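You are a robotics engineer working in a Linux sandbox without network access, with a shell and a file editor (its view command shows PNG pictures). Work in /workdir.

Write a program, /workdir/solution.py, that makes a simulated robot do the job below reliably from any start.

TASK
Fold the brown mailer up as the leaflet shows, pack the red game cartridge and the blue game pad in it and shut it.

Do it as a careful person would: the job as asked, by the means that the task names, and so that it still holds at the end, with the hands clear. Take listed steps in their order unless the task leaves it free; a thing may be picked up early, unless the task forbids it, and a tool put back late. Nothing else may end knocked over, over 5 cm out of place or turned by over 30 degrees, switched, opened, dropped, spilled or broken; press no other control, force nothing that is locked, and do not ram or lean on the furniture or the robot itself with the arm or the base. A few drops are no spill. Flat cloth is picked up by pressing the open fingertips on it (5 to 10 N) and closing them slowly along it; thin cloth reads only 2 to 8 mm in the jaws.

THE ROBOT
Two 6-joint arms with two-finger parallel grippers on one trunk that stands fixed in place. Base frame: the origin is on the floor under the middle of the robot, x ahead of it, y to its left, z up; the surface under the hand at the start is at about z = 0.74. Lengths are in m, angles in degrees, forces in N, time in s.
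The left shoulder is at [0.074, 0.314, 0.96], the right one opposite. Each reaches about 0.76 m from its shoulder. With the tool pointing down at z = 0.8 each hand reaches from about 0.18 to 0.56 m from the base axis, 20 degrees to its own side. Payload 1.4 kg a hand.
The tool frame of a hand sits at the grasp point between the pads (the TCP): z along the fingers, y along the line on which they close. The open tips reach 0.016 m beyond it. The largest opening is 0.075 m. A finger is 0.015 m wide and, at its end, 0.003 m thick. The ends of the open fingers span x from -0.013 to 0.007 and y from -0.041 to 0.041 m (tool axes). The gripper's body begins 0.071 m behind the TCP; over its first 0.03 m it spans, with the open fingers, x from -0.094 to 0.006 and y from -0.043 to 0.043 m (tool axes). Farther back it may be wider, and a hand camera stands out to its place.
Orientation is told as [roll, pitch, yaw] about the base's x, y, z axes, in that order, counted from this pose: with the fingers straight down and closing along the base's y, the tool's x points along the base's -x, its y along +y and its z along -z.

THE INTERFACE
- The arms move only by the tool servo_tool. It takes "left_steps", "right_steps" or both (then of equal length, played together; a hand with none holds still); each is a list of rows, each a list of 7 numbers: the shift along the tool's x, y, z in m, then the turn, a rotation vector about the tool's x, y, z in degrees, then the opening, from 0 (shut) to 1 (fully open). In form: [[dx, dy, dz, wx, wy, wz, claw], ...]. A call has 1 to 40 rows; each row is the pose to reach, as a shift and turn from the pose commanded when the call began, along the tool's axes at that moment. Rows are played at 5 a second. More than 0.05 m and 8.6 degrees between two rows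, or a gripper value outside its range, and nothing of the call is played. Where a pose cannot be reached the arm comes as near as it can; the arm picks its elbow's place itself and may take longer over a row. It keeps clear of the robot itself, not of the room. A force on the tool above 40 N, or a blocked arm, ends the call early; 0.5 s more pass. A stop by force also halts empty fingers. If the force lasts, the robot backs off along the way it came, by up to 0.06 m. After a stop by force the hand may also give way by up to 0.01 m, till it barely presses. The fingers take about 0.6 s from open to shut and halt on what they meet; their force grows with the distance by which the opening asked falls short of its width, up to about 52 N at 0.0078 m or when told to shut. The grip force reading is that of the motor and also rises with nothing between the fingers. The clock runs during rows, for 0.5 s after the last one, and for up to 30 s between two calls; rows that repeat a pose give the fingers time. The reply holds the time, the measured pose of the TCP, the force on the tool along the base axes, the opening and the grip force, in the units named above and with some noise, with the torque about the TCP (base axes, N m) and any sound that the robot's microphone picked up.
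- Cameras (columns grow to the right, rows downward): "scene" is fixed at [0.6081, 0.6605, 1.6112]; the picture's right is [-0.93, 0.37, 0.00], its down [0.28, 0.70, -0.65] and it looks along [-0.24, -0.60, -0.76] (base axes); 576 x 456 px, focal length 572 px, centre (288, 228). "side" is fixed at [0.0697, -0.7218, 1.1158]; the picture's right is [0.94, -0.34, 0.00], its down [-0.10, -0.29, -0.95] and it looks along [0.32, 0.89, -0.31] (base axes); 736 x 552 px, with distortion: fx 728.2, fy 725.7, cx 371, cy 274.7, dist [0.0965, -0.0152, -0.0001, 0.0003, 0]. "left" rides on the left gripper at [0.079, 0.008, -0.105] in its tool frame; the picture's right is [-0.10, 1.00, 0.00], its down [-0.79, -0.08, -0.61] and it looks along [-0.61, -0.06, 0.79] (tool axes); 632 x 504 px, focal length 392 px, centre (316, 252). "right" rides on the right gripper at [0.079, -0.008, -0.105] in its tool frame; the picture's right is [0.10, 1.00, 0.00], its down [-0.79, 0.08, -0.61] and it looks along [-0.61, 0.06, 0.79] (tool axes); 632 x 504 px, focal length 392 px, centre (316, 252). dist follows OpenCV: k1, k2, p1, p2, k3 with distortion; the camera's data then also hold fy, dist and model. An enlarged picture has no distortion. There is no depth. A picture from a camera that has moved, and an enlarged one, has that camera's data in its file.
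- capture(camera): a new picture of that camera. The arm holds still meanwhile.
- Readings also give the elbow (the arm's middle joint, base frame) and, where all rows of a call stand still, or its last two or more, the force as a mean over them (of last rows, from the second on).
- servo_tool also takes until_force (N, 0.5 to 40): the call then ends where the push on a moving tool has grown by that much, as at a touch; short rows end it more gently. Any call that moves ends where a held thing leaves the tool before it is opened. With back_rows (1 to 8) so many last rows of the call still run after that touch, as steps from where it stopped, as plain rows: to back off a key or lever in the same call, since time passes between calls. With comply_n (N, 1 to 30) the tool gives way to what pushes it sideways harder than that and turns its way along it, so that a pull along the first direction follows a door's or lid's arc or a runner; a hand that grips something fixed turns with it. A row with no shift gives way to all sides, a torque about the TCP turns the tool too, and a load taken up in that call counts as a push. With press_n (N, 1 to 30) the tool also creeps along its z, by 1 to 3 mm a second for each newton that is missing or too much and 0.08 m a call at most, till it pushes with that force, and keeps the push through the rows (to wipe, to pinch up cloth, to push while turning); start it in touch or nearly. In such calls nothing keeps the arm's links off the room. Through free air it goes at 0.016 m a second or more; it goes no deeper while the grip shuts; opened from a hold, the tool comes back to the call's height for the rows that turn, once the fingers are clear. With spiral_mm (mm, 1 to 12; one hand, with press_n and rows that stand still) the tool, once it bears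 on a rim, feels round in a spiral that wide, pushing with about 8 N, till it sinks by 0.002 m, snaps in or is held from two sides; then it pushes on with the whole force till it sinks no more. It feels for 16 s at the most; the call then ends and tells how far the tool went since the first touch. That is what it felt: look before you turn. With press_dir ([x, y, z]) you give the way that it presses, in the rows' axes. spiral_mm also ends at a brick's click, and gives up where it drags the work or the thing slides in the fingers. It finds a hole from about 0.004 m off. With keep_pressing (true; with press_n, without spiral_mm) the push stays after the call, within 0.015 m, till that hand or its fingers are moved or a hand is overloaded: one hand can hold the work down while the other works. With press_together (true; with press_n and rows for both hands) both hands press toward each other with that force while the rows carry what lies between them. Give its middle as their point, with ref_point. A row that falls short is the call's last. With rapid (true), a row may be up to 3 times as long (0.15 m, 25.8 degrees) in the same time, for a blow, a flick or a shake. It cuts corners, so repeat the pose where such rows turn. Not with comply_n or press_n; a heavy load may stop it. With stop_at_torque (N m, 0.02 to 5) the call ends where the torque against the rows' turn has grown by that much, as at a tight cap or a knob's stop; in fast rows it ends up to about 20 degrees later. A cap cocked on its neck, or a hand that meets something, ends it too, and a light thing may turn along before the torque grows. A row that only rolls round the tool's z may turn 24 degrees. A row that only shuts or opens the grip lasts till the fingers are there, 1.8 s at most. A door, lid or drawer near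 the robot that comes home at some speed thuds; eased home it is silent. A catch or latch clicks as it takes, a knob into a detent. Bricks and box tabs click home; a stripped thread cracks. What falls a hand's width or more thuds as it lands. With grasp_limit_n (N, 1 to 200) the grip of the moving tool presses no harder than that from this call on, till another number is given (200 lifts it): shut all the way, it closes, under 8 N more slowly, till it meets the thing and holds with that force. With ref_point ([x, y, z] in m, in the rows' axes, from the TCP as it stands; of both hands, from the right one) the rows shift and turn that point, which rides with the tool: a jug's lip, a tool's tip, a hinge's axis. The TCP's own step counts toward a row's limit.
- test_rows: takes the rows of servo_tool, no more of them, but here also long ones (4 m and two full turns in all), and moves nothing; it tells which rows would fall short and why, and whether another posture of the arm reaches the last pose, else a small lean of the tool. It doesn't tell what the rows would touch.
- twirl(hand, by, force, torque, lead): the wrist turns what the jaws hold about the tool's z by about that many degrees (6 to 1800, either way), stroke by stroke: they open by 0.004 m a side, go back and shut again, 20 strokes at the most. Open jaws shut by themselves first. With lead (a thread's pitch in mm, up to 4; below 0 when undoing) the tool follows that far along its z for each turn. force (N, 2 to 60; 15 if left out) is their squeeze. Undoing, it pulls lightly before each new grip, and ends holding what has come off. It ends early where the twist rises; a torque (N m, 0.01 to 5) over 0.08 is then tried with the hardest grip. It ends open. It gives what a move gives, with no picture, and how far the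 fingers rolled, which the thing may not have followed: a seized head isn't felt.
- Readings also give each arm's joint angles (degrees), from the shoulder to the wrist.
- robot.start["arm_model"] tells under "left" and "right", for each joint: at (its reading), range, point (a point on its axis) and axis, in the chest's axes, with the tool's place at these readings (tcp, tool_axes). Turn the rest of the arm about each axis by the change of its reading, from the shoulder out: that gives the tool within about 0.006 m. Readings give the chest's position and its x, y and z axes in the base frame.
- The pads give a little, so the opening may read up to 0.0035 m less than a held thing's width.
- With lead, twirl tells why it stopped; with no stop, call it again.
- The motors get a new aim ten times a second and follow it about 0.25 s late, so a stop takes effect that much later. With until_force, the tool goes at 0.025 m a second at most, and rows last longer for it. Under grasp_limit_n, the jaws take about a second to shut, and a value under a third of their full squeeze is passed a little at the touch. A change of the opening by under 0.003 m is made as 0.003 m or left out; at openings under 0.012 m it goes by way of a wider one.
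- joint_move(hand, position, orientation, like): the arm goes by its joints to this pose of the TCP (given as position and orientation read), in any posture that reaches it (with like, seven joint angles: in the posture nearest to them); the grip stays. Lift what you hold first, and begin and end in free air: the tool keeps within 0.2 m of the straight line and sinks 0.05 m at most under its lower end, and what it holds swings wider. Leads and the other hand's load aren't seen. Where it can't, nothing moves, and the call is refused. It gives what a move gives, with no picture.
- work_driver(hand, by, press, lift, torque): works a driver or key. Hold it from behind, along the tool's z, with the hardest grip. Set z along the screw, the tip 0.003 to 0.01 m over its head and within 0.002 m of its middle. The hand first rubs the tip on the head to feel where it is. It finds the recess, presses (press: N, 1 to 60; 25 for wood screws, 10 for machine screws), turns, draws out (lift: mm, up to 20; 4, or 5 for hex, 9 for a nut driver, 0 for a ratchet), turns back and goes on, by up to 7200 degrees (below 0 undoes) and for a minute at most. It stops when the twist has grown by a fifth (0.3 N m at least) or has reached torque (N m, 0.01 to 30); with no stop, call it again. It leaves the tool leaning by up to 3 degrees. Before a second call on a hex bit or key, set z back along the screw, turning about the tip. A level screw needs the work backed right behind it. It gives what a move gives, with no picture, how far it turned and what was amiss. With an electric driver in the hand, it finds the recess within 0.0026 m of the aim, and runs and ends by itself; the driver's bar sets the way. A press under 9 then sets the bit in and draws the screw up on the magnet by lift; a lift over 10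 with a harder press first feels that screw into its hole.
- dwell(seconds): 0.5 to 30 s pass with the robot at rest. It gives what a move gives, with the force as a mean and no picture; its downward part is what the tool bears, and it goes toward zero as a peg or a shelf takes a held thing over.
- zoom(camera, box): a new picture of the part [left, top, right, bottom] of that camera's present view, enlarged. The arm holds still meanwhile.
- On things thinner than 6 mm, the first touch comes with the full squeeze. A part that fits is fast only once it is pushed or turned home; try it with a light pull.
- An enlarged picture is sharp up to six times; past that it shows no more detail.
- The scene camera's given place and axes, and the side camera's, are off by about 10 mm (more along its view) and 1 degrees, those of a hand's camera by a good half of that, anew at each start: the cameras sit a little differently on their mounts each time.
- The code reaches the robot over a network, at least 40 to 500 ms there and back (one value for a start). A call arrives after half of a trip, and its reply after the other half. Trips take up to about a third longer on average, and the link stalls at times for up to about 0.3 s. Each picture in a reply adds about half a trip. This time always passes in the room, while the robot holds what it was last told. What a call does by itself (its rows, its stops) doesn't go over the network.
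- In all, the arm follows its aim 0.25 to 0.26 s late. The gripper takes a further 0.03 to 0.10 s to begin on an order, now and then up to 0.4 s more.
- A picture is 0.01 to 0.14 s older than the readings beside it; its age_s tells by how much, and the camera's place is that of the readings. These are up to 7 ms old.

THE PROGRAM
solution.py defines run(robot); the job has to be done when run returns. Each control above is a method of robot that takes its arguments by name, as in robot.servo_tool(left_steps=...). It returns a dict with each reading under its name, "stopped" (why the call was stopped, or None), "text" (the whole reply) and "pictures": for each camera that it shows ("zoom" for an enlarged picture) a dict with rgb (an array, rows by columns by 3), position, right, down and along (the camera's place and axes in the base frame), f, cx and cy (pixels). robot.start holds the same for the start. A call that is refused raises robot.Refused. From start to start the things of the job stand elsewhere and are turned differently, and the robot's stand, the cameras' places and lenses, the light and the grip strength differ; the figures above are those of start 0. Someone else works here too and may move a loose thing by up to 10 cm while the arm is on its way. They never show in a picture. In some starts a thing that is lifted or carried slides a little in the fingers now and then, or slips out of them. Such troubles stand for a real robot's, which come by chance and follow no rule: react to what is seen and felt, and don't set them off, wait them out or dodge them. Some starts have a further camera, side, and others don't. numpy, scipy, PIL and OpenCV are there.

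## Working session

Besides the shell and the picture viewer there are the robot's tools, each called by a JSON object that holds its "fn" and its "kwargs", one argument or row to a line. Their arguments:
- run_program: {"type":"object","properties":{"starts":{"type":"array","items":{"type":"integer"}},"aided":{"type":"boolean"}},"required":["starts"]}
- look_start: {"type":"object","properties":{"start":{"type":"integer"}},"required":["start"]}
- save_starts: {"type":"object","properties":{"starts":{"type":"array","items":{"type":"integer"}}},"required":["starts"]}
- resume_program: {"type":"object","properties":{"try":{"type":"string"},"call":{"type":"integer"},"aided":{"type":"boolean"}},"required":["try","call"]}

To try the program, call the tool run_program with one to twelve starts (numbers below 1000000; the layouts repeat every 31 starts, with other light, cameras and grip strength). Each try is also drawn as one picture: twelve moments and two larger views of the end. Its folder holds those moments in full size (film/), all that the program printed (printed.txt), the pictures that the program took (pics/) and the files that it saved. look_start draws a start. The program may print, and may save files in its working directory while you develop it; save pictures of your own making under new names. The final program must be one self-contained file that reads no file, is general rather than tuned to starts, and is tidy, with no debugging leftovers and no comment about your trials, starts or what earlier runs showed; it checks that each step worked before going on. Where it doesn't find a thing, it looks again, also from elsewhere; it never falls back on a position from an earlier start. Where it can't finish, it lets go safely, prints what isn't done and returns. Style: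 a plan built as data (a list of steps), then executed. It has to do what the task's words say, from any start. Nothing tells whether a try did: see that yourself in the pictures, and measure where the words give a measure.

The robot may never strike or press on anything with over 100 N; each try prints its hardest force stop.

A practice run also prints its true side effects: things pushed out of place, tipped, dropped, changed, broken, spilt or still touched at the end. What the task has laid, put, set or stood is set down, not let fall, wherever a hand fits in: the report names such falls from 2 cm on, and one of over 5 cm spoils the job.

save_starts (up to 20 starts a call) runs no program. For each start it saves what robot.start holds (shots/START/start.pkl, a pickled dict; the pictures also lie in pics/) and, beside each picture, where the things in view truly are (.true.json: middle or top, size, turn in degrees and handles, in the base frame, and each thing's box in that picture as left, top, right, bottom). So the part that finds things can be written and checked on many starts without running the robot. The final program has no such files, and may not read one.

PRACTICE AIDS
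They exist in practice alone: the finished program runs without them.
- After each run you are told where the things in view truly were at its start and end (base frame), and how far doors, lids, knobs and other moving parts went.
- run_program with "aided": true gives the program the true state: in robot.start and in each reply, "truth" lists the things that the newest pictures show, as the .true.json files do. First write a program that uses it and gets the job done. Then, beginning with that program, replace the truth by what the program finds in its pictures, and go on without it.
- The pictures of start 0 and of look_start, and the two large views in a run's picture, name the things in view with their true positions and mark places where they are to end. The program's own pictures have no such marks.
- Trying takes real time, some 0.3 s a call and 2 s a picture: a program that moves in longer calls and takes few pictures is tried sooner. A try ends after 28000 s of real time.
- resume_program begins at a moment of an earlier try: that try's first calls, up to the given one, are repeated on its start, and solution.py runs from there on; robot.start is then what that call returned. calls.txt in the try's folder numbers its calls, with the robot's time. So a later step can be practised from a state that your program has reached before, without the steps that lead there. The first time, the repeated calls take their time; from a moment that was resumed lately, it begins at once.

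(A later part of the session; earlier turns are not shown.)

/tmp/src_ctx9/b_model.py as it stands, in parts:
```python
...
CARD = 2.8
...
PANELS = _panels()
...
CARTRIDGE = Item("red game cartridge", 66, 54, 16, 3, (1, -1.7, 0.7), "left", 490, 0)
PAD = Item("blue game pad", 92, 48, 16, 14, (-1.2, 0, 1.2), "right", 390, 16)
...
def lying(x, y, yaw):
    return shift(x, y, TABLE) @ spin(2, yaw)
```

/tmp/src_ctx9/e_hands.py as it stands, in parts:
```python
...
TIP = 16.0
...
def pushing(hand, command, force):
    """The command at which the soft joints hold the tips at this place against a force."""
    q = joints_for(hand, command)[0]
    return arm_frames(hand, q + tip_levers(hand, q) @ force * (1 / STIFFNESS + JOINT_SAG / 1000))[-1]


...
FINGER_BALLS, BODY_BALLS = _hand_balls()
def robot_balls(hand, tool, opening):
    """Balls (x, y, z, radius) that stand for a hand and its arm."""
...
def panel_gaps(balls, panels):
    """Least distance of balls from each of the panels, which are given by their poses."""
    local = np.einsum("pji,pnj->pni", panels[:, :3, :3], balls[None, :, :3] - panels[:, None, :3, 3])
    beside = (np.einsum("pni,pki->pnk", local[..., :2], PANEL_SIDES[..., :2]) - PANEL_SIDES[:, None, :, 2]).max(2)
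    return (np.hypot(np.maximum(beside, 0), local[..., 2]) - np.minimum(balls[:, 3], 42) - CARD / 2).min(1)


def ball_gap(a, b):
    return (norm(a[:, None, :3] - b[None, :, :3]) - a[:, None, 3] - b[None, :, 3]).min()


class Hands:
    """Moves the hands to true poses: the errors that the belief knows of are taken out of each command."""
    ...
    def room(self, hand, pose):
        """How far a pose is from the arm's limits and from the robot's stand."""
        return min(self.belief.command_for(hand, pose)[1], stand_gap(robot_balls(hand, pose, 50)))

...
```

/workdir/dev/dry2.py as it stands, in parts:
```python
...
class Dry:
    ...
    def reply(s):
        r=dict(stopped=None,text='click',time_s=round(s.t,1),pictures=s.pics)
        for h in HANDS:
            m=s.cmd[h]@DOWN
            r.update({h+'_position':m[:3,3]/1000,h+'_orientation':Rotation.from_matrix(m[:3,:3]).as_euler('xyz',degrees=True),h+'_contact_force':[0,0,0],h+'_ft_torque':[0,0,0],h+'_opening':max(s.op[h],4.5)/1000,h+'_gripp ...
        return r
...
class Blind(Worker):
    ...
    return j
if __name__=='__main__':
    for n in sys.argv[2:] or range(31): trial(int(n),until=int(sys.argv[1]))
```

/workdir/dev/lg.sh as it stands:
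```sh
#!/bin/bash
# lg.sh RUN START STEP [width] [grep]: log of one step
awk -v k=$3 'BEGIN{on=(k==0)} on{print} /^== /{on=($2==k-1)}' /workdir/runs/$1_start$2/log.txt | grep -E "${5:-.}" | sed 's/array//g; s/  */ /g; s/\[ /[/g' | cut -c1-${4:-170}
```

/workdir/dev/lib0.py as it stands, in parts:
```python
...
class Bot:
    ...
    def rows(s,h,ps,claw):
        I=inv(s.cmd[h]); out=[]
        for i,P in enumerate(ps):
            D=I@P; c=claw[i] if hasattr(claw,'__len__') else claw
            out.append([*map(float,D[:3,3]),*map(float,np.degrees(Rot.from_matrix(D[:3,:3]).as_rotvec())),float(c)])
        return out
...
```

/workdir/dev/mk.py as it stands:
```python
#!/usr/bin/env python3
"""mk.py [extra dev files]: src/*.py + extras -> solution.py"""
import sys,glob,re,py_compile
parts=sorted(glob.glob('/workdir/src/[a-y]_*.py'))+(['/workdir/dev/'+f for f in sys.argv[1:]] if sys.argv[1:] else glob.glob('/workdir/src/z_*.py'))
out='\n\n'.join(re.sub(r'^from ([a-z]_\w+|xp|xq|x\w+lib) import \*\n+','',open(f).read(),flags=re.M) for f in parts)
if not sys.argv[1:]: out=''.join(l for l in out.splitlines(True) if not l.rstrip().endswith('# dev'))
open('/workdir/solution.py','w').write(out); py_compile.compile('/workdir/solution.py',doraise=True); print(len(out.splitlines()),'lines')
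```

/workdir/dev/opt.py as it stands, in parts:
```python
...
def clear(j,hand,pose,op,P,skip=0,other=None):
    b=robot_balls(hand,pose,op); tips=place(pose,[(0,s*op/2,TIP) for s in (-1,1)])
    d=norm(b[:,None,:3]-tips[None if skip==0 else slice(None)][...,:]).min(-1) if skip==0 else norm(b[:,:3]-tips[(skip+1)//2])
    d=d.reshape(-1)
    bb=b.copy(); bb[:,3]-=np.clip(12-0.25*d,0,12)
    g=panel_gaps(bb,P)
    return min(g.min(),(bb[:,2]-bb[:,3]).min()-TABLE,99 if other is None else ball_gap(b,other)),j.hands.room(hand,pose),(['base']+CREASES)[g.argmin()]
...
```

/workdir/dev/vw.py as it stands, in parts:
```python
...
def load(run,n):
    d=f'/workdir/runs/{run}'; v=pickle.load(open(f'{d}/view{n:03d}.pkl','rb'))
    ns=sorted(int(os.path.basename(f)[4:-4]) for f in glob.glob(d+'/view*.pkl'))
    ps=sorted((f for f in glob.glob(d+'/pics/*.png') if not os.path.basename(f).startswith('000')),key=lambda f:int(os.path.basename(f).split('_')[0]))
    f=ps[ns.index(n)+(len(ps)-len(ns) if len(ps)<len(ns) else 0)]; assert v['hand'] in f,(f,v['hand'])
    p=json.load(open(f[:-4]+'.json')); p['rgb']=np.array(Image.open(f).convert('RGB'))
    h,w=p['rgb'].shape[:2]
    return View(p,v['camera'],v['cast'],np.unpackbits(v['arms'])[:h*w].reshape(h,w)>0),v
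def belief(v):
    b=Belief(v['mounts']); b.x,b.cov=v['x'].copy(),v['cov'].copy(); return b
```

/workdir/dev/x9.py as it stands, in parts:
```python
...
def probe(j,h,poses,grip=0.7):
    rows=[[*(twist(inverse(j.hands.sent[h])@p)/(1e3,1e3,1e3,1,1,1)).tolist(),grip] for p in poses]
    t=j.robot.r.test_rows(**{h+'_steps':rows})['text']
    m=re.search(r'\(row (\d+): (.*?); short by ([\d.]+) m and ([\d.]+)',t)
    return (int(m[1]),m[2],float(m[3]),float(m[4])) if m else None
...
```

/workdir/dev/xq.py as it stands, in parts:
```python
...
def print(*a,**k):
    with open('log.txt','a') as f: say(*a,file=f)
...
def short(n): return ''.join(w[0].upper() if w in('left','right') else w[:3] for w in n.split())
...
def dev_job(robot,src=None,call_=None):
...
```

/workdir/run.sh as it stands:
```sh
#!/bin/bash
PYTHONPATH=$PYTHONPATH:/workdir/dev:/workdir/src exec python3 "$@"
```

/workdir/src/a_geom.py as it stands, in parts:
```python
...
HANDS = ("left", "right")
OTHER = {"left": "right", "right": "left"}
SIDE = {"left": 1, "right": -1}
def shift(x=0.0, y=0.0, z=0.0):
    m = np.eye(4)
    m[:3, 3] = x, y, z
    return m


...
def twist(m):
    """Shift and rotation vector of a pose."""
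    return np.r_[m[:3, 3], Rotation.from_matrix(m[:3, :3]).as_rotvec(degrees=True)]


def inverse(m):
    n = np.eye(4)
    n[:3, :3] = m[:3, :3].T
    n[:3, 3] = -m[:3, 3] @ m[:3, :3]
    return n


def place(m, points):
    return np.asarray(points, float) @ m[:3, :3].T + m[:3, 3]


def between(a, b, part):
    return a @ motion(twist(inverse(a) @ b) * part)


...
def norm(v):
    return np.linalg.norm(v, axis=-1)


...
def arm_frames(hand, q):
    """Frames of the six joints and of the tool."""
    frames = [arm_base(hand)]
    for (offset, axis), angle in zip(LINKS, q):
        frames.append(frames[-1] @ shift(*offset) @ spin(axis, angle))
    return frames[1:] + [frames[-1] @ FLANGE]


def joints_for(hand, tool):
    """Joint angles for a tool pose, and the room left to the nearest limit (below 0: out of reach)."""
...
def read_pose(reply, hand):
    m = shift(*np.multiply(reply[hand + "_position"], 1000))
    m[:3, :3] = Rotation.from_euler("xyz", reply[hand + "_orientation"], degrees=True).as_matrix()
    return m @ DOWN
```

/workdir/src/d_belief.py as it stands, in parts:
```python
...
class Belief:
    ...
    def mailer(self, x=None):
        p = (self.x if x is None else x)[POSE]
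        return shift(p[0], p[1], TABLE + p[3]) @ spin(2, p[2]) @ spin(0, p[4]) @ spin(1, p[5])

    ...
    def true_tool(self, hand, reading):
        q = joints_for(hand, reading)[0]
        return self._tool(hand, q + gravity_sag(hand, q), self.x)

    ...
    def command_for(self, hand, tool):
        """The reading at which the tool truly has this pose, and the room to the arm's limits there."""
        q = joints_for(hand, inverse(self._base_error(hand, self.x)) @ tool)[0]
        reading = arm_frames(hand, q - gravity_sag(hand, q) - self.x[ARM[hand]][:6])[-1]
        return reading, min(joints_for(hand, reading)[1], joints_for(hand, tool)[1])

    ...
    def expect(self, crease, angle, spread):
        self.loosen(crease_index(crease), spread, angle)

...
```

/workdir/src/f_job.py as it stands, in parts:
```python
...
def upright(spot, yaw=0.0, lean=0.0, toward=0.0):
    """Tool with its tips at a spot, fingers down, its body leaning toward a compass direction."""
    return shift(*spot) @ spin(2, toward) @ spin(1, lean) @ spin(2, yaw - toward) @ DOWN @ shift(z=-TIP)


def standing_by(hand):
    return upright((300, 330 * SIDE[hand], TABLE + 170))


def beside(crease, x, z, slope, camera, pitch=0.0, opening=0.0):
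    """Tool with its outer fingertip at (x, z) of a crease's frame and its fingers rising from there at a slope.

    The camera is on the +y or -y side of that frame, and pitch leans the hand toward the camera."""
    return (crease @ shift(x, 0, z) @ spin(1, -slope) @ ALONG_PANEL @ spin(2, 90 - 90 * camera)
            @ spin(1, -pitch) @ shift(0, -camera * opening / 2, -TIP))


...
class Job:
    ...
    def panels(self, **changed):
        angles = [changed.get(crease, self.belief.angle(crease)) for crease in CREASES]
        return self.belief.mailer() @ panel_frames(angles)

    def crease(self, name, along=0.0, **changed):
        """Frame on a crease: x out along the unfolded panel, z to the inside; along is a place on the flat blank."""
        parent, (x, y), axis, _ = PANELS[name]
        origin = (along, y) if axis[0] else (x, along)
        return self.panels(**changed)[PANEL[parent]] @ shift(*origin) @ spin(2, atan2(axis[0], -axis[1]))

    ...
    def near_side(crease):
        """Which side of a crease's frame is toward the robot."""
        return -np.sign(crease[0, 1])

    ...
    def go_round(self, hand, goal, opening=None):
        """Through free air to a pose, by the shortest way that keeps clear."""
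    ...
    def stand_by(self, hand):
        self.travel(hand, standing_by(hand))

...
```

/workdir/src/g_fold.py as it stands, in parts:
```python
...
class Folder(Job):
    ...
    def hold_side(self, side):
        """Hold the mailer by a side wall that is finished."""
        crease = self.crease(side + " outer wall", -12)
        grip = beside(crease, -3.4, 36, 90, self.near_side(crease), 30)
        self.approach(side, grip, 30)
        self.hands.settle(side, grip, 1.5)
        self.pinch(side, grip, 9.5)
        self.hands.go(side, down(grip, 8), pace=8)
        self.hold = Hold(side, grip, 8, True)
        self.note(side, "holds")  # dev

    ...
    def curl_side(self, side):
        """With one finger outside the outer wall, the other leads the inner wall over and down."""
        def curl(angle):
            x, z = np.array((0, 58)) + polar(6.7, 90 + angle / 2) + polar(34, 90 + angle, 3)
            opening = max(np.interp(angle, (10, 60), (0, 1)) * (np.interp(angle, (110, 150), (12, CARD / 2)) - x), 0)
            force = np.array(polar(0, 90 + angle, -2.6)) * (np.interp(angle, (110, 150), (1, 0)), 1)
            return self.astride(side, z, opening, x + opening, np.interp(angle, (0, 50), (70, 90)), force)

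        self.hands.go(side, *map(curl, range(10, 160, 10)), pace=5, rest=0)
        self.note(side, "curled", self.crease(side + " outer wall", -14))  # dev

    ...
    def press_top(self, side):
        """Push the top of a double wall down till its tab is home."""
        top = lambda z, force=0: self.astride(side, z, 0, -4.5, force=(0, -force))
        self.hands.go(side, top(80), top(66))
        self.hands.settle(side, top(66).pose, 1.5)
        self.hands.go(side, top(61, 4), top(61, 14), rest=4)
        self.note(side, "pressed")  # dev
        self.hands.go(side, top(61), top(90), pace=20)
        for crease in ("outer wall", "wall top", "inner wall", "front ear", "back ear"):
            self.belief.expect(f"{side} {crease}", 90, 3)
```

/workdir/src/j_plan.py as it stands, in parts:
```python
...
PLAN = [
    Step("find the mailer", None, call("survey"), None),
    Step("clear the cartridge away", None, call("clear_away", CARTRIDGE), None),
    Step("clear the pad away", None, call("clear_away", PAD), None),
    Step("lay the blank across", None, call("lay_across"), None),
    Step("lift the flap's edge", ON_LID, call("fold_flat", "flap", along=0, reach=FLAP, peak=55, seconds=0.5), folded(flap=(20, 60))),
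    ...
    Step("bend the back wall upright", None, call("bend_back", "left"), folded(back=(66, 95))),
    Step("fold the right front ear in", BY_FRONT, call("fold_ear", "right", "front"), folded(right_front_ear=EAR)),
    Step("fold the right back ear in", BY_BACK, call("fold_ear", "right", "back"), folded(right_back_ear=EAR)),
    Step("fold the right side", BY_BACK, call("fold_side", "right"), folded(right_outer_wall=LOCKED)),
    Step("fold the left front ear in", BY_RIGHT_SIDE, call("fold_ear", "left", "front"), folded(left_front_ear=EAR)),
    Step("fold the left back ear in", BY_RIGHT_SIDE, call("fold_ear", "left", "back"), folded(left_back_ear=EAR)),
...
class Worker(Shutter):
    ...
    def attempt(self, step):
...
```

```bash
cd /workdir && for s in 7 16 23; do echo "--- $s"; dev/lg.sh 049 $s 9 170 | head -7; done; for s in 0 7 13; do echo "--- $s"; dev/lg.sh 049 $s 12 150 | grep -v "sweep\|see#\|tipped\|lifted" | head -12; done; for s in 0 13; do echo "--- $s"; dev/lg.sh 049 $s 15 190 | grep -v "see#" | head -7; done
```

```text
--- 7
 see#192 l q0.95 d[0.9 0.7 -0.1] e[1.3 -6.6 -1.4]
 #196 bent op2.2 | Lbacear -11.1 Loutwal 8.4 Lwaltop 1.4 bac 126.1 lid -16.1 fla 16.9 x 387 y 8 yaw -81 til 10
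bend the back wall upright: there is no place to look from
 see#205 l q0.95 d[6.7 -8.2 3.9] e[-0. -6.8 -1.5] bac 75>70~0.8(70.7)
== 9 bend the back wall upright ck205 t=478 cpu=25 [382. 9. -84.] bac 71 lid -5 fla 22 Lfroear -24 fro 90 Rfroear -24 
--- 16
 see#163 l q0.97 d[-0.5 0.8 0.1] e[-2.6 -6.4 -1.6]
 #167 bent op2.0 | lid -9 fla 25.4 bac 118.9 Lbacear -53.3 fro 92.8 Lfroear -26.6 Loutwal 31.2 x 453 y 19 yaw -40 til 32
 see#175 l q0.12 d[0. 0. 0.] e[-77.6 15.6 -38.6] bac 75>75~4.1(68.8)! fla 34>34~1.9(25.5)! Lbacear -0>-0~1.3(-27.0)! Loutwal -0>-0~1.2(13.6)!
 see#177 l q0.12 d[0. 0. 0.] e[-77.6 15.6 -38.6] bac 75>75~5.7(68.8)!
 see#182 l q0.9 d[-17.5 -25.5 -0.4] e[-3.5 -7.9 -1.4]
 see#184 l q1.0 d[-0.7 -0.8 0. ] e[-4.2 -8.7 -1.4] bac 70>69~0.5(68.8)
== 9 bend the back wall upright ck184 t=429 cpu=28 [452. -5. -51.] fla 26 bac 69 Rfroear -26 Lbacear -27 fro 91 Lfroear -26 Loutwal 14 
--- 23
 see#188 l q0.89 d[-1.3 1.5 0.5] e[-1.5 6. 1.5]
 see#191 l q0.96 d[0.6 0.9 0. ] e[-0.9 6.9 1.5]
 #194 bent op2.1 | Loutwal 8 Lwaltop 1.3 bac 126 Lbacear -10.7 lid -54.1 fla 19.7 x 396 y -4 yaw -83 til 9
 see#202 l q0.58 d[0. 0. 0.] e[-5.9 13.9 -0.5] bac 75>75~4.1(68.8)! lid 1>1~1.4(-30.1)! fla 34>34~1.5(25.9)!
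 see#204 l q0.99 d[2.9 -8. 1.8] e[-3. 6. 1.3] bac 75>69~0.6(68.8)
== 9 bend the back wall upright ck204 t=419 cpu=28 [382. -1. -89.] fro 90 Lfroear -24 Rfroear -24? bac 69 lid -30 fla 26 
--- 0
 #282 curled r38 b108 y3 Fr-3.2 Ft1.6 op27.5 | Rfroear 91.5 Rinnwal 54.8 Rwaltop 90.2 Routwal 90 fro 83 x 391
 TEXT 287 ['stopped in row 14 (right hand): the held thing left the tool; the commanded pose is now the measured one']
 #288 squeezed op12.2 | Rfroear 89.4 Rinnwal 106 Rwaltop 70.6 fro 84 bac 87.8 Lwin 0.3 x 390
 #289 squeeze 9.5 op9.2 | Rinnwal 109.5
 #290 squeeze 13 op13.2 | 
 #291 squeeze 5 op8.6 | 
 #292 squeeze 13 op12.6 | Rinnwal 108.4
 #294 up op21.4 | 
 #296 pressed op0.0 | Rinnwal 106.8
fold the right side: the right tab did not click
== 12 fold the right side ck304 t=639 cpu=43 [390. -2. -87.] Rfroear 89 Rinnwal 107 Rwaltop 70 Routwal 90 fro 84 Rbacear 89 bac 88 Lfroear -16 fla 29 
--- 7
 #258 curled r42 b109 y3 Fr-5.1 Ft2.6 op27.3 | fro 87.4 Rinnwal 41.8 Rwaltop 99.1 Routwal 90.2 x 383
 TEXT 263 ['stopped in row 14 (right hand): the held thing left the tool; the commanded pose is now the measured one']
 TEXT 264 ['stopped in row 7 (right hand): the held thing left the tool; the commanded pose is now the measured one']
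 #265 squeezed op13.0 | Lbacear 0.4 Rinnwal 105.4 Rwaltop 70.5 x 382 yaw -84
 #266 squeeze 9.5 op9.2 | Rinnwal 110.8 Rwaltop 69.2
 #267 squeeze 13 op13.2 | Rinnwal 107.1 Rwaltop 70.5
 #268 squeeze 5 op8.6 | Rinnwal 110.5 Rwaltop 69.6
 #269 squeeze 13 op12.7 | Rinnwal 108.2
 #271 up op21.6 | 
 #274 pressed op0.0 | Rinnwal 107.2 Rwaltop 70.7
fold the right side: the right tab did not click
== 12 fold the right side ck282 t=660 cpu=39 [381. 12. -84.] bac 89 lid -3 fla 22 Lfroear -18 Rbacear 89 fro 87 Rinnwal 107 Rwaltop 70 Routwal 90 Rfro
--- 13
 #260 curled r40 b108 y4 Fr-4.3 Ft2.0 op27.6 | Rfroear 91 Rinnwal 42.8 Rwaltop 98.7 Routwal 90.3 fro 86 x 382 y -3 yaw -86 til 0
 #265 squeezed op11.1 | Rfroear 89.4 Rinnwal 107.1 Rwaltop 70.5 y -2
 TEXT 266 ['stopped in row 3 (right hand): the held thing left the tool; the commanded pose is now the measured one']
 #267 squeeze 9.5 op9.9 | Rinnwal 103.3 Rwaltop 76.4 x 379 y -3
 #268 squeeze 13 op12.9 | Rinnwal 101.8
 #269 squeeze 5 op8.7 | Rwaltop 79.3
 #270 squeeze 13 op12.6 | Rinnwal 100
 #272 up op21.6 | 
 TEXT 275 ['heard: click']
 #275 pressed op0.0 | Rinnwal 86.1 Rwaltop 93.2 fro 88.6
== 12 fold the right side ck278 t=564 cpu=34 [379. -3. -86.] Rfroear 89 Rinnwal 86 Rwaltop 93 Routwal 90 fro 89? Rbacear 89 Lfroear -16? bac 88 fla 32
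--- 0
 #353 tipped r153 b11 y0 Fr-1.1 Ft0.3 op0.0 | Rinnwal 111.1 x 388 y -4 til 9
 #355 lifted r100 b27 y-1 Fr-1.3 Ft1.2 op0.0 | Linnwal 9 Lwaltop 9.9 Loutwal 22 y -3 til 1
 #356 sweep 62 r96 b59 y-1 Fr3.7 Ft1.0 op0.0 | fro 89.1 Linnwal 6.6 Lfroear 85.8 Lwaltop 7.7 Loutwal 55.1 Lbacear 79.9 til 0
 #357 sweep 91 r96 b89 y2 Fr1.2 Ft0.5 op0.0 | Linnwal 5.4 Lfroear 89.2 Lwaltop 6.4 Loutwal 87.8 Lbacear 88.9
 #358 sweep 92 r94 b89 y1 Fr2.7 Ft-0.5 op0.0 | 
 #359 sweep 92 r94 b87 y1 Fr1.4 Ft0.4 op0.0 | Linnwal 4 Lwaltop 4.7
 #360 sweep 92 r94 b88 y1 Fr1.5 Ft0.5 op0.0 | 
--- 13
 #328 tipped r153 b11 y2 Fr-2.3 Ft0.5 op0.0 | y -5 til 9
 #330 lifted r101 b24 y-1 Fr-0.9 Ft2.3 op0.0 | Rinnwal 86.2 Rwaltop 94.2 Linnwal 12.9 Lwaltop 14.4 Loutwal 14.8 til 1
 #331 sweep 62 r94 b56 y0 Fr5.6 Ft2.4 op0.0 | Linnwal 12 Lwaltop 64.3 Loutwal 19.9
 #332 sweep 88 r102 b93 y-3 Fr4.1 Ft-1.8 op0.0 | til 0
 #333 curled r23 b102 y5 Fr3.0 Ft-0.1 op27.9 | Linnwal -0.6 Lwaltop 33.4 Loutwal 3.5
 TEXT 334 ['left hand out of reach, approached as far as the arm can: row 1 (row 1: the arm would meet the other arm; short by 0.008 m and 1.0 degrees)']
 TEXT 335 ['left hand out of reach, approached as far as the arm can: row 1 (row 1: the arm would meet the other arm; short by 0.006 m and 2.0 degrees)']
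```

```bash
cd /workdir
cat > dev/w5.py <<'EOF'
"""arm-to-arm gaps per step, dry"""
from dry2 import *
import dry2
def gaps(n,first,last,pose,home=None):
    j=Blind(Dry(n)); j.pics=0; j.log=[]; j.moved={}; j.edge=165; j.leeway=99; j.belief.x[:3]=pose
    j.I={i:lying(420,350*SIDE[i.hand],0) for i in (CARTRIDGE,PAD)}; j.bring_home=lambda *a:None
    R=j.hands.robot; R.cmd={h:standing_by(h) for h in HANDS}; j.hands.reply=R.reply(); j.hands.sent=dict(R.cmd)
    if first>8:
        for c,a in (('front',90),('back',44 if first==9 else 73),('flap',31),('left front ear',-20),('right front ear',-20)): j.belief.expect(c,a,1)
    if first>12:
        for c in ("outer wall","wall top","inner wall","front ear","back ear"): j.belief.expect('right '+c,90,1)
        j.belief.expect('back',88,1)
    play_=j.hands._play; rec=[]
    def spy(rows,rest,o):
        n=max(map(len,rows.values()))
        for k in range(0,n):
            B={h:robot_balls(h,*(rows[h][min(k,len(rows[h])-1)] if h in rows else (j.hands.sent[h],j.hands.grip[h]))) for h in HANDS}
            a,b=B['left'],B['right']; d=norm(a[:,None,:3]-b[None,:,:3])-a[:,None,3]-b[None,:,3]
            if d.min()<60:
                nb=len(BODY_BALLS)+7; e=d[-nb:,-nb:]; i,m=np.unravel_index(e.argmin(),e.shape)
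                rec.append((int(e.min()),int(d[-7:,-7:].min()),[f.name for f in traceback.extract_stack() if 'src' in f.filename and 'e_hands' not in f.filename][-1],int(i-len(BODY_BALLS)),int(m-len(BODY_BALLS))))
        return play_(rows,rest,o)
    j.hands._play=spy; out=[]
    for k in range(first,last+1):
        rec.clear()
        try: j.attempt(PLAN[k])
        except Trouble as e: out.append(f'{k}:X {e}'); j.hold=None; R.cmd={h:standing_by(h) for h in HANDS}; j.hands.reply=R.reply(); j.hands.sent=dict(R.cmd); continue
        if rec and min(rec)[0]<45: out.append(f'{k}:{min(rec)}'.replace(' ','').replace("'",''))
    print(pose,*out)
if __name__=='__main__':
    for p in ((369,12,-4),(397,-2,187),(363,13,179),(374,4,-2),(359,-5,0),(368,17,179)): gaps(0,4,7,p)
    for p in ((390,-2,-87),(379,-3,-86),(381,12,-84),(375,8,-90)): gaps(0,10,21,p)
EOF
./run.sh dev/w5.py
```

```text
(369, 12, -4) 4:(30,79,fold_flat,-12,-1) 5:(20,101,fold_flat,-1,-8) 7:(41,95,raise_back,-27,5)
(397, -2, 187) 4:(29,74,fold_flat,-1,-8) 5:(21,100,fold_flat,-12,-1) 7:(42,96,raise_back,5,-23)
(363, 13, 179) 4:(34,78,fold_flat,-1,-8) 5:(23,106,fold_flat,-12,-1) 7:(37,92,raise_back,5,-23)
(374, 4, -2) 4:(32,78,fold_flat,-12,-1) 5:(21,102,fold_flat,-1,-8) 7:(40,94,raise_back,-27,5)
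(359, -5, 0) 4:(33,79,fold_flat,-12,-1) 5:(22,106,fold_flat,-1,-8) 7:(38,93,raise_back,-27,5)
(368, 17, 179) 4:(34,77,fold_flat,-1,-8) 5:(24,105,fold_flat,-12,-1) 7:(37,92,raise_back,5,-23)
(390, -2, -87) 13:(22,44,go_round,-28,6) 14:(30,41,go_round,-28,6) 17:(-82,-82,pack,5,4)
(379, -3, -86) 13:(25,47,go_round,-28,6) 14:(34,66,go_round,-28,5) 16:(-33,-33,pack,6,6) 17:(-81,-81,pack,5,4)
(381, 12, -84) 13:(25,47,go_round,-28,6) 14:(34,66,go_round,-28,5) 15:(44,44,squeeze_side,6,6) 16:(-33,-33,pack,6,6) 17:(-82,-82,pack,5,4) 19:(43,87,let_go,-32,-8)
(375, 8, -90) 16:(-33,-33,pack,6,6) 17:(-80,-80,pack,5,4) 18:(34,119,go_round,5,-1) 19:(35,118,let_go,5,-1)
```

```bash
cd /workdir && ls -d runs/031* runs/032* runs/030*; grep -h -i "other arm" runs/03[0-2]*/printed.txt | head -3 | cut -c1-420; grep -l test_rows dev/*.py; grep -h -B3 -A4 "test_rows" runs/031*/solution.py | tail -12 | cut -c1-220
```

```text
runs/030_start3
runs/031_start3
runs/032_start3
Counter({('arm', 'the arm would meet the other arm'): 121, ('body', "the arm would meet the robot's body"): 117, ('arm', None): 48, ('body', None): 13, ('arm', "the arm would meet the robot's body"): 11})
dev/e1.py
dev/x9.py
import re
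def probe(j,h,poses,grip=0.7):
    rows=[[*(twist(inverse(j.hands.sent[h])@p)/(1e3,1e3,1e3,1,1,1)).tolist(),grip] for p in poses]
    t=j.robot.r.test_rows(**{h+'_steps':rows})['text']
    m=re.search(r'\(row (\d+): (.*?); short by ([\d.]+) m and ([\d.]+)',t)
    return (int(m[1]),m[2],float(m[3]),float(m[4])) if m else None
def run(robot):
    j=dev_job(robot); h='right'; rng=np.random.default_rng(0); out=[]
```

```bash
cd /workdir && cat > dev/w6.py <<'EOF'
"""dump close pose pairs of the two-hand steps"""
import w5
from w5 import *
pairs=[]
orig=Hands._play
def spy(s,rows,rest,o):
    n=max(map(len,rows.values())); best=None
    st=[f for f in traceback.extract_stack() if 'src' in f.filename and 'e_hands' not in f.filename]
    for k in range(n):
        C={h:(rows[h][min(k,len(rows[h])-1)] if h in rows else (s.sent[h],s.grip[h])) for h in HANDS}
        g=ball_gap(*[robot_balls(h,*C[h]) for h in HANDS])
        if best is None or g<best[0]: best=(g,C)
    if best[0]<110 and st[-1].name not in('go_round','carry','let_go','arrive','approach','set_down'): pairs.append((f'{st[1].name}:{st[-1].name}:{st[-1].lineno}',*best))
    return orig(s,rows,rest,o)
Hands._play=spy
gaps(0,4,7,(369,12,-4)); gaps(0,10,15,(379,-3,-86)); gaps(0,18,21,(379,-3,-86))
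keep={}
for i,(n,g,C) in enumerate(pairs):
    k=(n,tuple(np.round(C['left'][0][:3,3]/60)),tuple(np.round(C['right'][0][:3,3]/60)))
    if k not in keep or g<keep[k][1]: keep[k]=(n,g,C)
pickle.dump(list(keep.values()),open('/tmp/pairs.pkl','wb')); print(len(keep))
EOF
./run.sh dev/w6.py | tail -1; cp /tmp/pairs.pkl dev/pairs.pkl; cat > dev/y2.py <<'EOF'
from xq import *
def run(robot):
    sent={h:read_pose(robot.start,h) for h in HANDS}; out=[]
    row=lambda h,p,g:[*(twist(inverse(sent[h])@p)/(1e3,1e3,1e3,1,1,1)).tolist(),float(g/75)]
    for n,g,C in pickle.load(open('/workdir/dev/pairs.pkl','rb')):
        ds=np.arange(-40,81,5)
        steps={h+'_steps':[row(h,shift(0,SIDE[h]*100,60)@C[h][0],C[h][1])]+[row(h,shift(0,-SIDE[h]*d/2,0)@C[h][0],C[h][1]) for d in ds] for h in HANDS}
        try: t=robot.test_rows(**steps)['text']
        except robot.Refused as e: t=str(e)
        out.append((n,g,C,t))
    pickle.dump(out,open('probe.pkl','wb'))
EOF
python3 dev/mk.py xq.py y2.py
```

```text
48
2023 lines
```

{"fn": "run_program", "kwargs": {
  "starts": [2],
  "aided": true
}}

```text
start 2: the program ran to its end; ended at 16 s after 48 calls; force stops 0; side effects: none; picture: runs/050_start2/film.png
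truly, at the start (base frame, m): brown mailer middle [0.486, -0.116, 0.741], turned -89.0 degrees; red game cartridge middle [0.497, 0.155, 0.748], turned 41.0 degrees; brown mailer inside top [0.49, -0.116, 0.743], turned -89.0 degrees; blue game pad middle [0.574, -0.389, 0.748], turned -35.0 degrees; folded yellow t-shirt middle [0.586, 0.625, 0.771], turned -89.0 degrees; folded yellow t-shirt middle [0.578, 0.617, 0.75], turned -91.0 degrees; brown mailer right inner wall middle [0.49, -0.293, 0.741], turned to -0.0 degrees (shut 90.0, open 0.0); brown mailer right front ear middle [0.412, -0.219, 0.741], turned to -0.0 degrees (shut 90.0, open 0.0)
truly, at the end (base frame, m): brown mailer middle [0.486, -0.116, 0.741], turned -89.0 degrees; red game cartridge middle [0.497, 0.155, 0.748], turned 41.0 degrees; brown mailer inside top [0.49, -0.116, 0.743], turned -89.0 degrees; blue game pad middle [0.574, -0.389, 0.748], turned -35.0 degrees; folded yellow t-shirt middle [0.586, 0.625, 0.771], turned -89.0 degrees; folded yellow t-shirt middle [0.578, 0.617, 0.75], turned -91.0 degrees; brown mailer right inner wall middle [0.49, -0.293, 0.741], turned to -0.0 degrees (shut 90.0, open 0.0); brown mailer right front ear middle [0.412, -0.219, 0.741], turned to -0.0 degrees (shut 90.0, open 0.0)
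truly, parts that move: brown mailer right inner wall turns from 90 (shut) to 0 (open) degrees: -0 at the start, -0 to -0 on the way, -0 at the end; brown mailer right front ear turns from 90 (shut) to 0 (open) degrees: -0 at the start, -0 to -0 on the way, -0 at the end
```

```bash
cd /workdir && cat > dev/w7.py <<'EOF'
from xq import *
from builtins import print
import sys
P=pickle.load(open(sys.argv[1],'rb')); print(P[1][3][:400]); ds=np.arange(-40,81,5); nf=2*len(FINGER_BALLS); nb=nf+len(BODY_BALLS)
kind=lambda i:'fin' if i<nf else 'rail' if i<nf+25 else 'cyl' if i<nf+28 else 'cam' if i<nb else f'arm{i-nb}'
for n,g,C,t in P:
    m=[int(r) for r,w in re.findall(r'row (\d+): ([^;]*);',t) if 'other arm' in w]
    if not m: continue
    d=ds[max(min(m)-2,0)]; a,b=[robot_balls(h,shift(0,-SIDE[h]*d/2,0)@C[h][0],C[h][1]) for h in HANDS]
    D=norm(a[:,None,:3]-b[None,:,:3])-a[:,None,3]-b[None,:,3]; i,k=np.unravel_index(D.argmin(),D.shape)
    if d<45: print(n.split(':',1)[1],'margin',d,'gap',int(D.min()),kind(i),kind(k),'tcp',int(norm((C['left'][0]-C['right'][0])[:3,3]+(0,-d,0))),'wrist',int(D[-7:,-7:].min()))
EOF
./run.sh dev/w7.py runs/050_start2/probe.pkl
```

```text
every row is in reach
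```

```bash
cd /workdir && cat > dev/y2.py <<'EOF'
from xq import *
def run(robot):
    j=dev_job(robot); j.belief.x[:3]=(900,0,0); j.edge=400; out=[]; H=j.hands; up=shift(z=110)
    for h in HANDS: j.stand_by(h)
    P=pickle.load(open('/workdir/dev/pairs.pkl','rb'))
    for n,g,C in P:
        holder={'fold_flat':'right','raise_back':'right','shut_lid':'right'}.get(n.split(':')[0])
        if not holder: holder=min(HANDS,key=lambda h:-sum(norm((c[h][0]-C[h][0])[:3,3])<12 for m,_,c in P))
        w=OTHER[holder]; want=up@C[holder][0]
        try:
            if norm(twist(inverse(H.sent[holder])@want))>3:
                j.go_round(w,standing_by(w)); j.go_round(holder,j.belief.true_tool(holder,want),C[holder][1])
            row=lambda p:[*(twist(inverse(H.sent[w])@p)/(1e3,1e3,1e3,1,1,1)).tolist(),float(C[w][1]/75)]
            t=robot.test_rows(**{w+'_steps':[row(shift(0,SIDE[w]*100,0)@up@C[w][0])]+[row(shift(0,-SIDE[w]*d,0)@up@C[w][0]) for d in np.arange(-40,81,5)]})['text']
        except (Trouble,robot.Refused) as e: t=str(e)
        out.append((n,g,{holder:(H.sent[holder],C[holder][1]),w:(up@C[w][0],C[w][1]),'w':w},t))
    pickle.dump(out,open('probe.pkl','wb'))
EOF
python3 dev/mk.py xq.py y2.py; sed -i "s/shift(0,-SIDE\[h\]\*d\/2,0)/shift(0,-SIDE[h]*d*(h==C['w']),0)/; s/print(P\[1\]\[3\]\[:400\]); //" dev/w7.py
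```

```text
2029 lines
```

{"fn": "run_program", "kwargs": {
  "starts": [2],
  "aided": true
}}

```text
start 2: the program ran to its end; ended at 94 s after 82 calls; force stops 0; side effects: none; picture: runs/051_start2/film.png
truly, at the start (base frame, m): brown mailer middle [0.486, -0.116, 0.741], turned -89.0 degrees; red game cartridge middle [0.497, 0.155, 0.748], turned 41.0 degrees; brown mailer inside top [0.49, -0.116, 0.743], turned -89.0 degrees; blue game pad middle [0.574, -0.389, 0.748], turned -35.0 degrees; folded yellow t-shirt middle [0.586, 0.625, 0.771], turned -89.0 degrees; folded yellow t-shirt middle [0.578, 0.617, 0.75], turned -91.0 degrees; brown mailer right inner wall middle [0.49, -0.293, 0.741], turned to -0.0 degrees (shut 90.0, open 0.0); brown mailer right front ear middle [0.412, -0.219, 0.741], turned to -0.0 degrees (shut 90.0, open 0.0)
truly, at the end (base frame, m): brown mailer middle [0.486, -0.116, 0.741], turned -89.0 degrees; red game cartridge middle [0.497, 0.155, 0.748], turned 41.0 degrees; brown mailer inside top [0.49, -0.116, 0.743], turned -89.0 degrees; blue game pad middle [0.574, -0.389, 0.748], turned -35.0 degrees; brown mailer left front ear middle [0.408, -0.017, 0.741], turned to -0.0 degrees (shut 90.0, open 0.0); brown mailer left outer wall middle [0.484, -0.004, 0.741], turned to -0.0 degrees (shut 90.0, open 0.0); brown mailer left wall top middle [0.483, 0.028, 0.741], turned to -0.0 degrees (shut 90.0, open 0.0); brown mailer left inner wall middle [0.483, 0.06, 0.741], turned to -0.0 degrees (shut 90.0, open 0.0); brown mailer front wall middle [0.408, -0.118, 0.741], turned to 0.0 degrees (shut 90.0, open 0.0); brown mailer left back ear middle [0.561, -0.014, 0.741], turned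 to 0.0 degrees (shut 90.0, open 0.0); brown mailer back wall middle [0.564, -0.115, 0.741], turned to -0.0 degrees (shut 90.0, open 0.0); brown mailer left lid wing middle [0.639, -0.021, 0.741], turned to 0.0 degrees (shut 90.0, open 0.0); brown mailer right front ear middle [0.412, -0.219, 0.741], turned to -0.0 degrees (shut 90.0, open 0.0); brown mailer right outer wall middle [0.488, -0.229, 0.741], turned to -0.0 degrees (shut 90.0, open 0.0); brown mailer lid middle [0.641, -0.113, 0.741], turned to -0.0 degrees (shut 90.0, open 0.0); brown mailer right back ear middle [0.565, -0.216, 0.741], turned to 0.0 degrees (shut 90.0, open 0.0)
truly, parts that move: brown mailer right inner wall turns from 90 (shut) to 0 (open) degrees: -0 at the start, -0 to -0 on the way, -0 at the end; brown mailer right front ear turns from 90 (shut) to 0 (open) degrees: -0 at the start, -0 to -0 on the way, -0 at the end; brown mailer left inner wall turns from 90 (shut) to 0 (open) degrees: -0 at the start, -0 to -0 on the way, -0 at the end; brown mailer left wall top turns from 90 (shut) to 0 (open) degrees: -0 at the start, -0 to -0 on the way, -0 at the end; brown mailer left front ear turns from 90 (shut) to 0 (open) degrees: -0 at the start, -0 to -0 on the way, -0 at the end; brown mailer left outer wall turns from 90 (shut) to 0 (open) degrees: -0 at the start, -0 to -0 on the way, -0 at the end; brown mailer right wall top turns from 90 (shut) to 0 (open) degrees: -0 at the start, -0 to -0 on the way, -0 at the end; brown mailer right outer wall turns from 90 (shut) to 0 (open) degrees: -0 at the start, -0 to -0 on the way, -0 at the end
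```

```bash
cd /workdir && ./run.sh dev/w7.py runs/051_start2/probe.pkl
```

```text
fold_flat:144 margin 10 gap 29 fin cam tcp 101 wrist 69
fold_flat:146 margin -20 gap 25 fin cam tcp 129 wrist 83
fold_flat:149 margin -10 gap 27 fin cam tcp 134 wrist 79
sweep:113 margin 40 gap 34 fin cam tcp 137 wrist 73
fold_flat:155 margin 40 gap 36 fin cam tcp 151 wrist 63
sweep:113 margin 15 gap 13 fin arm5 tcp 209 wrist 82
raise_back:190 margin 15 gap 13 fin arm5 tcp 209 wrist 82
curl_side:355 margin 5 gap 40 arm6 arm6 tcp 163 wrist 40
squeeze_side:361 margin 5 gap 40 arm6 arm6 tcp 160 wrist 40
squeeze_side:364 margin 5 gap 41 arm6 arm6 tcp 161 wrist 41
squeeze_side:370 margin 15 gap 37 arm6 arm6 tcp 157 wrist 37
squeeze_side:371 margin 10 gap 41 arm6 arm6 tcp 162 wrist 41
press_top:387 margin 35 gap 24 arm6 arm6 tcp 147 wrist 24
press_top:389 margin 35 gap 24 arm6 arm6 tcp 147 wrist 24
press_top:391 margin 30 gap 27 arm6 arm6 tcp 150 wrist 27
```

```bash
cd /workdir && ls runs/031_start3 | tr '\n' ' '; sed -n 8,27p dev/x9.py | cut -c1-230
```

```text
calls.txt film film.png pics printed.txt probe.pkl solution.py def run(robot):
    j=dev_job(robot); h='right'; rng=np.random.default_rng(0); out=[]
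    j.stand_by('right'); j.hands.go('left',upright((300,500,950)),pace=35)
    n=0
    while n<130:
        y,z,yaw,lean,tw=rng.uniform(-420,120),rng.choice([745,780,850,920]),rng.uniform(-110,180),rng.uniform(0,55),rng.uniform(130,300)
        poses=[upright((400-8*k,y,z),yaw,lean,tw) for k in range(40)]
        ok=[joints_for(h,p)[1]>2 for p in poses]+[False]; poses=poses[:ok.index(False)]
        if len(poses)<18: continue
        n+=1; out.append(('body',poses,probe(j,h,poses),None))
    for L in (upright((380,40,830),0),upright((380,40,830),-90,30,90),upright((400,20,830),70,20,90)):
        j.hands.go('left',L,pace=35); j.hands.set_grip('left',0); n=0
        while n<60:
            d=unit(np.array([rng.uniform(-1,0.6),-1,rng.uniform(-.3,.7)])); c=L[:3,3]+rng.normal(0,25,3)+(0,0,rng.uniform(-40,60))
            yaw,lean,tw=rng.uniform(-110,160),rng.uniform(0,45),rng.uniform(200,340)
            poses=[upright(c+d*(260-7*k),yaw,lean,tw) for k in range(40)]
            if min(joints_for(h,p)[1] for p in poses)<2: continue
            n+=1; out.append(('arm',poses,probe(j,h,poses,0.0),(j.hands.reading('left'),j.hands.sent['left'])))
    pickle.dump(out,open('probe.pkl','wb'))
    import collections; print(collections.Counter((o[0],o[2] and o[2][1]) for o in out))
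```

```bash
cd /workdir && cat > dev/w8.py <<'EOF'
from xq import *
from builtins import print
D=[]   # (left tool, left opening, right tool, right opening, meets)
for k,poses,r,L in pickle.load(open('runs/031_start3/probe.pkl','rb')):
    if k=='arm' and r and 'other' in r[1] and r[0]>1: D.append((L[1],0,between(poses[r[0]-2],poses[r[0]-1],.5),0,1))
    elif k=='arm' and r is None: D+=[(L[1],0,p,0,0) for p in poses[20::4]]
n31=len(D); ds=np.arange(-40,81,5)
for n,g,C,t in pickle.load(open('runs/051_start2/probe.pkl','rb')):
    m=[int(r) for r,w in re.findall(r'row (\d+): ([^;]*);',t) if 'other arm' in w]
    if not m and 'every' not in t: continue
    d=ds[min(m)-2]-2.5 if m else 80
    D.append((*[v for h in HANDS for v in (shift(0,-SIDE[h]*d*(h==C['w']),0)@C[h][0],C[h][1])],int(bool(m))))
def pts(h,T,op):
    F=arm_frames(h,joints_for(h,T)[0]); return T,op,np.array([*np.linspace(F[2][:3,3],F[3][:3,3],6)[2:],F[4][:3,3]])
E=[(pts('left',a,oa),pts('right',b,ob),m) for a,oa,b,ob,m in D]
def balls(e,p):
    T,op,arm=e; a,b,c,rf,cx,cz,rc,bx,bz,rb,r3,r4,r5,tx,tz,rt=p
    return np.r_[np.c_[place(T,[(a,op/2+b,c),(a,-op/2-b,c),(cx,0,cz),(bx,0,bz),(tx,0,tz)]),(rf,rf,rc,rb,rt)],np.c_[arm,(r3,r3,r3,r4,r5)]]
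def res(p):
    g=np.array([ball_gap(balls(a,p),balls(b,p)) for a,b,m in E]); m=np.array([e[2] for e in E])
    return np.where(m,g,np.minimum(g,0))*np.where(np.arange(len(E))<n31,1,2)
best=None; rng=np.random.default_rng(0)
for k in range(10):
    p0=np.array([-30,8,-35,40,85,-120,35,-46,-115,45,45,60,60,0,0,15])+rng.normal(0,10,16)*(k>0)
    f=least_squares(res,p0,loss='soft_l1',f_scale=3,max_nfev=40)
    if best is None or f.cost<best.cost: best=f
print(best.x,best.cost,np.percentile(abs(best.fun[:n31][[e[2]==1 for e in E[:n31]]]),[50,80,95])); print(best.fun[n31:][[e[2]==1 for e in E[n31:]]]/2)
for a,b,m in E[n31:]:
    if m:
        A,B=balls(a,best.x),balls(b,best.x); G=norm(A[:,None,:3]-B[None,:,:3])-A[:,None,3]-B[None,:,3]; print(*np.unravel_index(G.argmin(),G.shape),end='; ')
EOF
time ./run.sh dev/w8.py
```

```text
[-19.8  87.6 -15.  -30.   79.2 -53.7   4.9 -53.3 -72.9  27.6  66.2  57.1  70.9   5.7  48.    6.3] 3246.824704308301 [ 7.  13.  20.1]
[19.8  0.5  1.2 -1.4 -0.3  1.2  0.9 -0.5 -0.5  6.8  6.8 13.6 12.8 14.6  9.9 14.6 -3.4 -3.1 -0.1 40.   0.9  5.3]
1 9; 1 9; 1 9; 1 9; 1 9; 3 4; 9 0; 4 9; 4 9; 9 9; 9 9; 9 9; 9 9; 9 9; 9 9; 9 9; 9 9; 9 9; 9 9; 3 5; 4 2; 4 2; 
real	2m15.569s
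user	2m15.616s
sys	0m0.088s
```

```bash
cd /workdir && cat > dev/w9.py <<'EOF'
from dry2 import *
P=pickle.load(open('/workdir/dev/pairs.pkl','rb')); j=Blind(Dry(0)); out=[]
pick=lambda *ends:[p for p in P if any(p[0].endswith(e) for e in ends)]
j.belief.x[:3]=369,12,-4
fl=[p for p in pick(':144',':146',':149',':155') if p[2]['left'][0][1,3]>120]
for yaw,lean,tw,y in ((300,24,300,135),(300,24,275,135),(320,24,290,135),(330,22,280,135),(285,24,285,135)):
    T=upright((-15,y,CARD),yaw,lean,tw); low=place(T,[(x,s*28,TIP) for x in(-6,6) for s in(-1,1)])[:,2]; T=j.belief.mailer()@shift(z=CARD-low.min())@T
    b=robot_balls('right',T,50); print((yaw,lean,tw),'room',int(j.hands.room('right',T)),'low',int((b[:,2]-b[:,3])[2*len(FINGER_BALLS):].min()-740),'tips',np.ptp(low.reshape(2,2).min(0)).round(1))
    C=pushing('right',j.belief.command_for('right',T)[0],(0,6,-17))
    out+=[(f'fold_flat:{yaw},{lean},{tw} {n[-3:]}',g,{**c,'right':(C,50)}) for n,g,c in fl[1:3]]
for c,a in (('front',90),('back',88),('flap',31)): j.belief.expect(c,a,1)
for c in ("outer wall","wall top","inner wall","front ear","back ear"): j.belief.expect('right '+c,90,1)
sd=[p for p in pick(':355',':364',':389') if p[2]['left'][0][1,3]>50 and p[2]['right'][0][1,3]<-60 and p[2]['left'][0][0,3]<395]
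for pitch,along in ((45,-12),(55,0),(18,-28),(8,-34)):
    r=[]
    for x in (365,415,379):
        j.belief.x[:3]=x,-3,-86; K=j.crease('right outer wall',along); T=beside(K,-3.4,36,90,j.near_side(K),pitch); r.append(int(j.hands.room('right',T)))
    print((pitch,along),r,{short(n):int(g) for n,g in zip(PANELS,panel_gaps(robot_balls('right',T,30),j.panels())) if g<14})
    C=pushing('right',j.belief.command_for('right',T)[0],(0,0,-8))
    out+=[(f'shut_lid:{pitch},{along} {n[-3:]}',g,{**c,'right':(C,0)}) for n,g,c in sd[-3:]]
print(len(out),[o[0] for o in out[-3:]]); pickle.dump(out,open('/workdir/dev/pairs2.pkl','wb'))
EOF
./run.sh dev/w9.py; sed -i 's/pairs.pkl/pairs2.pkl/' dev/y2.py; python3 dev/mk.py xq.py y2.py; sed -i 's/if d<45:/if 1:/' dev/w7.py
```

```text
(300, 24, 300) room 8 low 39 tips 0.0
(300, 24, 275) room 5 low 42 tips 9.6
(320, 24, 290) room 27 low 43 tips 11.4
(330, 22, 280) room 36 low 53 tips 16.1
(285, 24, 285) room -9 low 39 tips 0.0
(45, -12) [12, 42, 26] {'fro': 3, 'Rfroear': 13, 'Routwal': 10, 'Rwaltop': 10, 'Rinnwal': 10}
(55, 0) [20, 36, 30] {'fro': 2, 'Rfroear': 13, 'Routwal': 10, 'Rwaltop': 10, 'Rinnwal': 10}
(18, -28) [31, 63, 44] {'fro': 5, 'lid': 7, 'fla': 12, 'Rfroear': 13, 'Routwal': 10, 'Rwaltop': 10, 'Rinnwal': 10, 'Rwin': 7}
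(8, -34) [50, 50, 53] {'fro': 4, 'lid': -1, 'fla': 7, 'Rfroear': 13, 'Routwal': 10, 'Rwaltop': 10, 'Rinnwal': 10, 'Rwin': -1}
22 ['shut_lid:8,-34 355', 'shut_lid:8,-34 364', 'shut_lid:8,-34 389']
2029 lines
```

{"fn": "run_program", "kwargs": {
  "starts": [2],
  "aided": true
}}

```text
start 2: the program ran to its end; ended at 42 s after 40 calls; force stops 0; side effects: none; picture: runs/052_start2/film.png
truly, at the start (base frame, m): brown mailer middle [0.486, -0.116, 0.741], turned -89.0 degrees; red game cartridge middle [0.497, 0.155, 0.748], turned 41.0 degrees; brown mailer inside top [0.49, -0.116, 0.743], turned -89.0 degrees; blue game pad middle [0.574, -0.389, 0.748], turned -35.0 degrees; folded yellow t-shirt middle [0.586, 0.625, 0.771], turned -89.0 degrees; folded yellow t-shirt middle [0.578, 0.617, 0.75], turned -91.0 degrees; brown mailer right inner wall middle [0.49, -0.293, 0.741], turned to -0.0 degrees (shut 90.0, open 0.0); brown mailer right front ear middle [0.412, -0.219, 0.741], turned to -0.0 degrees (shut 90.0, open 0.0)
truly, at the end (base frame, m): brown mailer middle [0.486, -0.116, 0.741], turned -89.0 degrees; red game cartridge middle [0.497, 0.155, 0.748], turned 41.0 degrees; brown mailer inside top [0.49, -0.116, 0.743], turned -89.0 degrees; blue game pad middle [0.574, -0.389, 0.748], turned -35.0 degrees; brown mailer front wall middle [0.408, -0.118, 0.741], turned to 0.0 degrees (shut 90.0, open 0.0); brown mailer left front ear middle [0.408, -0.017, 0.741], turned to -0.0 degrees (shut 90.0, open 0.0); brown mailer right front ear middle [0.412, -0.219, 0.741], turned to -0.0 degrees (shut 90.0, open 0.0); brown mailer left outer wall middle [0.484, -0.004, 0.741], turned to -0.0 degrees (shut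 90.0, open 0.0); brown mailer left wall top middle [0.483, 0.028, 0.741], turned to -0.0 degrees (shut 90.0, open 0.0); brown mailer right outer wall middle [0.488, -0.229, 0.741], turned to -0.0 degrees (shut 90.0, open 0.0); brown mailer left inner wall middle [0.483, 0.06, 0.741], turned to -0.0 degrees (shut 90.0, open 0.0); brown mailer right wall top middle [0.489, -0.261, 0.741], turned to -0.0 degrees (shut 90.0, open 0.0); brown mailer back wall middle [0.564, -0.115, 0.741], turned to -0.0 degrees (shut 90.0, open 0.0); brown mailer left back ear middle [0.561, -0.014, 0.741], turned to 0.0 degrees (shut 90.0, open 0.0); brown mailer right inner wall middle [0.49, -0.293, 0.741], turned to -0.0 degrees (shut 90.0, open 0.0); brown mailer right back ear middle [0.565, -0.216, 0.741], turned to 0.0 degrees (shut 90.0, open 0.0)
truly, parts that move: brown mailer right inner wall turns from 90 (shut) to 0 (open) degrees: -0 at the start, -0 to -0 on the way, -0 at the end; brown mailer right front ear turns from 90 (shut) to 0 (open) degrees: -0 at the start, -0 to -0 on the way, -0 at the end; brown mailer left inner wall turns from 90 (shut) to 0 (open) degrees: -0 at the start, -0 to -0 on the way, -0 at the end; brown mailer left wall top turns from 90 (shut) to 0 (open) degrees: -0 at the start, -0 to -0 on the way, -0 at the end; brown mailer left front ear turns from 90 (shut) to 0 (open) degrees: -0 at the start, -0 to -0 on the way, -0 at the end; brown mailer left outer wall turns from 90 (shut) to 0 (open) degrees: -0 at the start, -0 to -0 on the way, -0 at the end; brown mailer right wall top turns from 90 (shut) to 0 (open) degrees: -0 at the start, -0 to -0 on the way, -0 at the end; brown mailer right outer wall turns from 90 (shut) to 0 (open)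 degrees: -0 at the start, -0 to -0 on the way, -0 at the end
```

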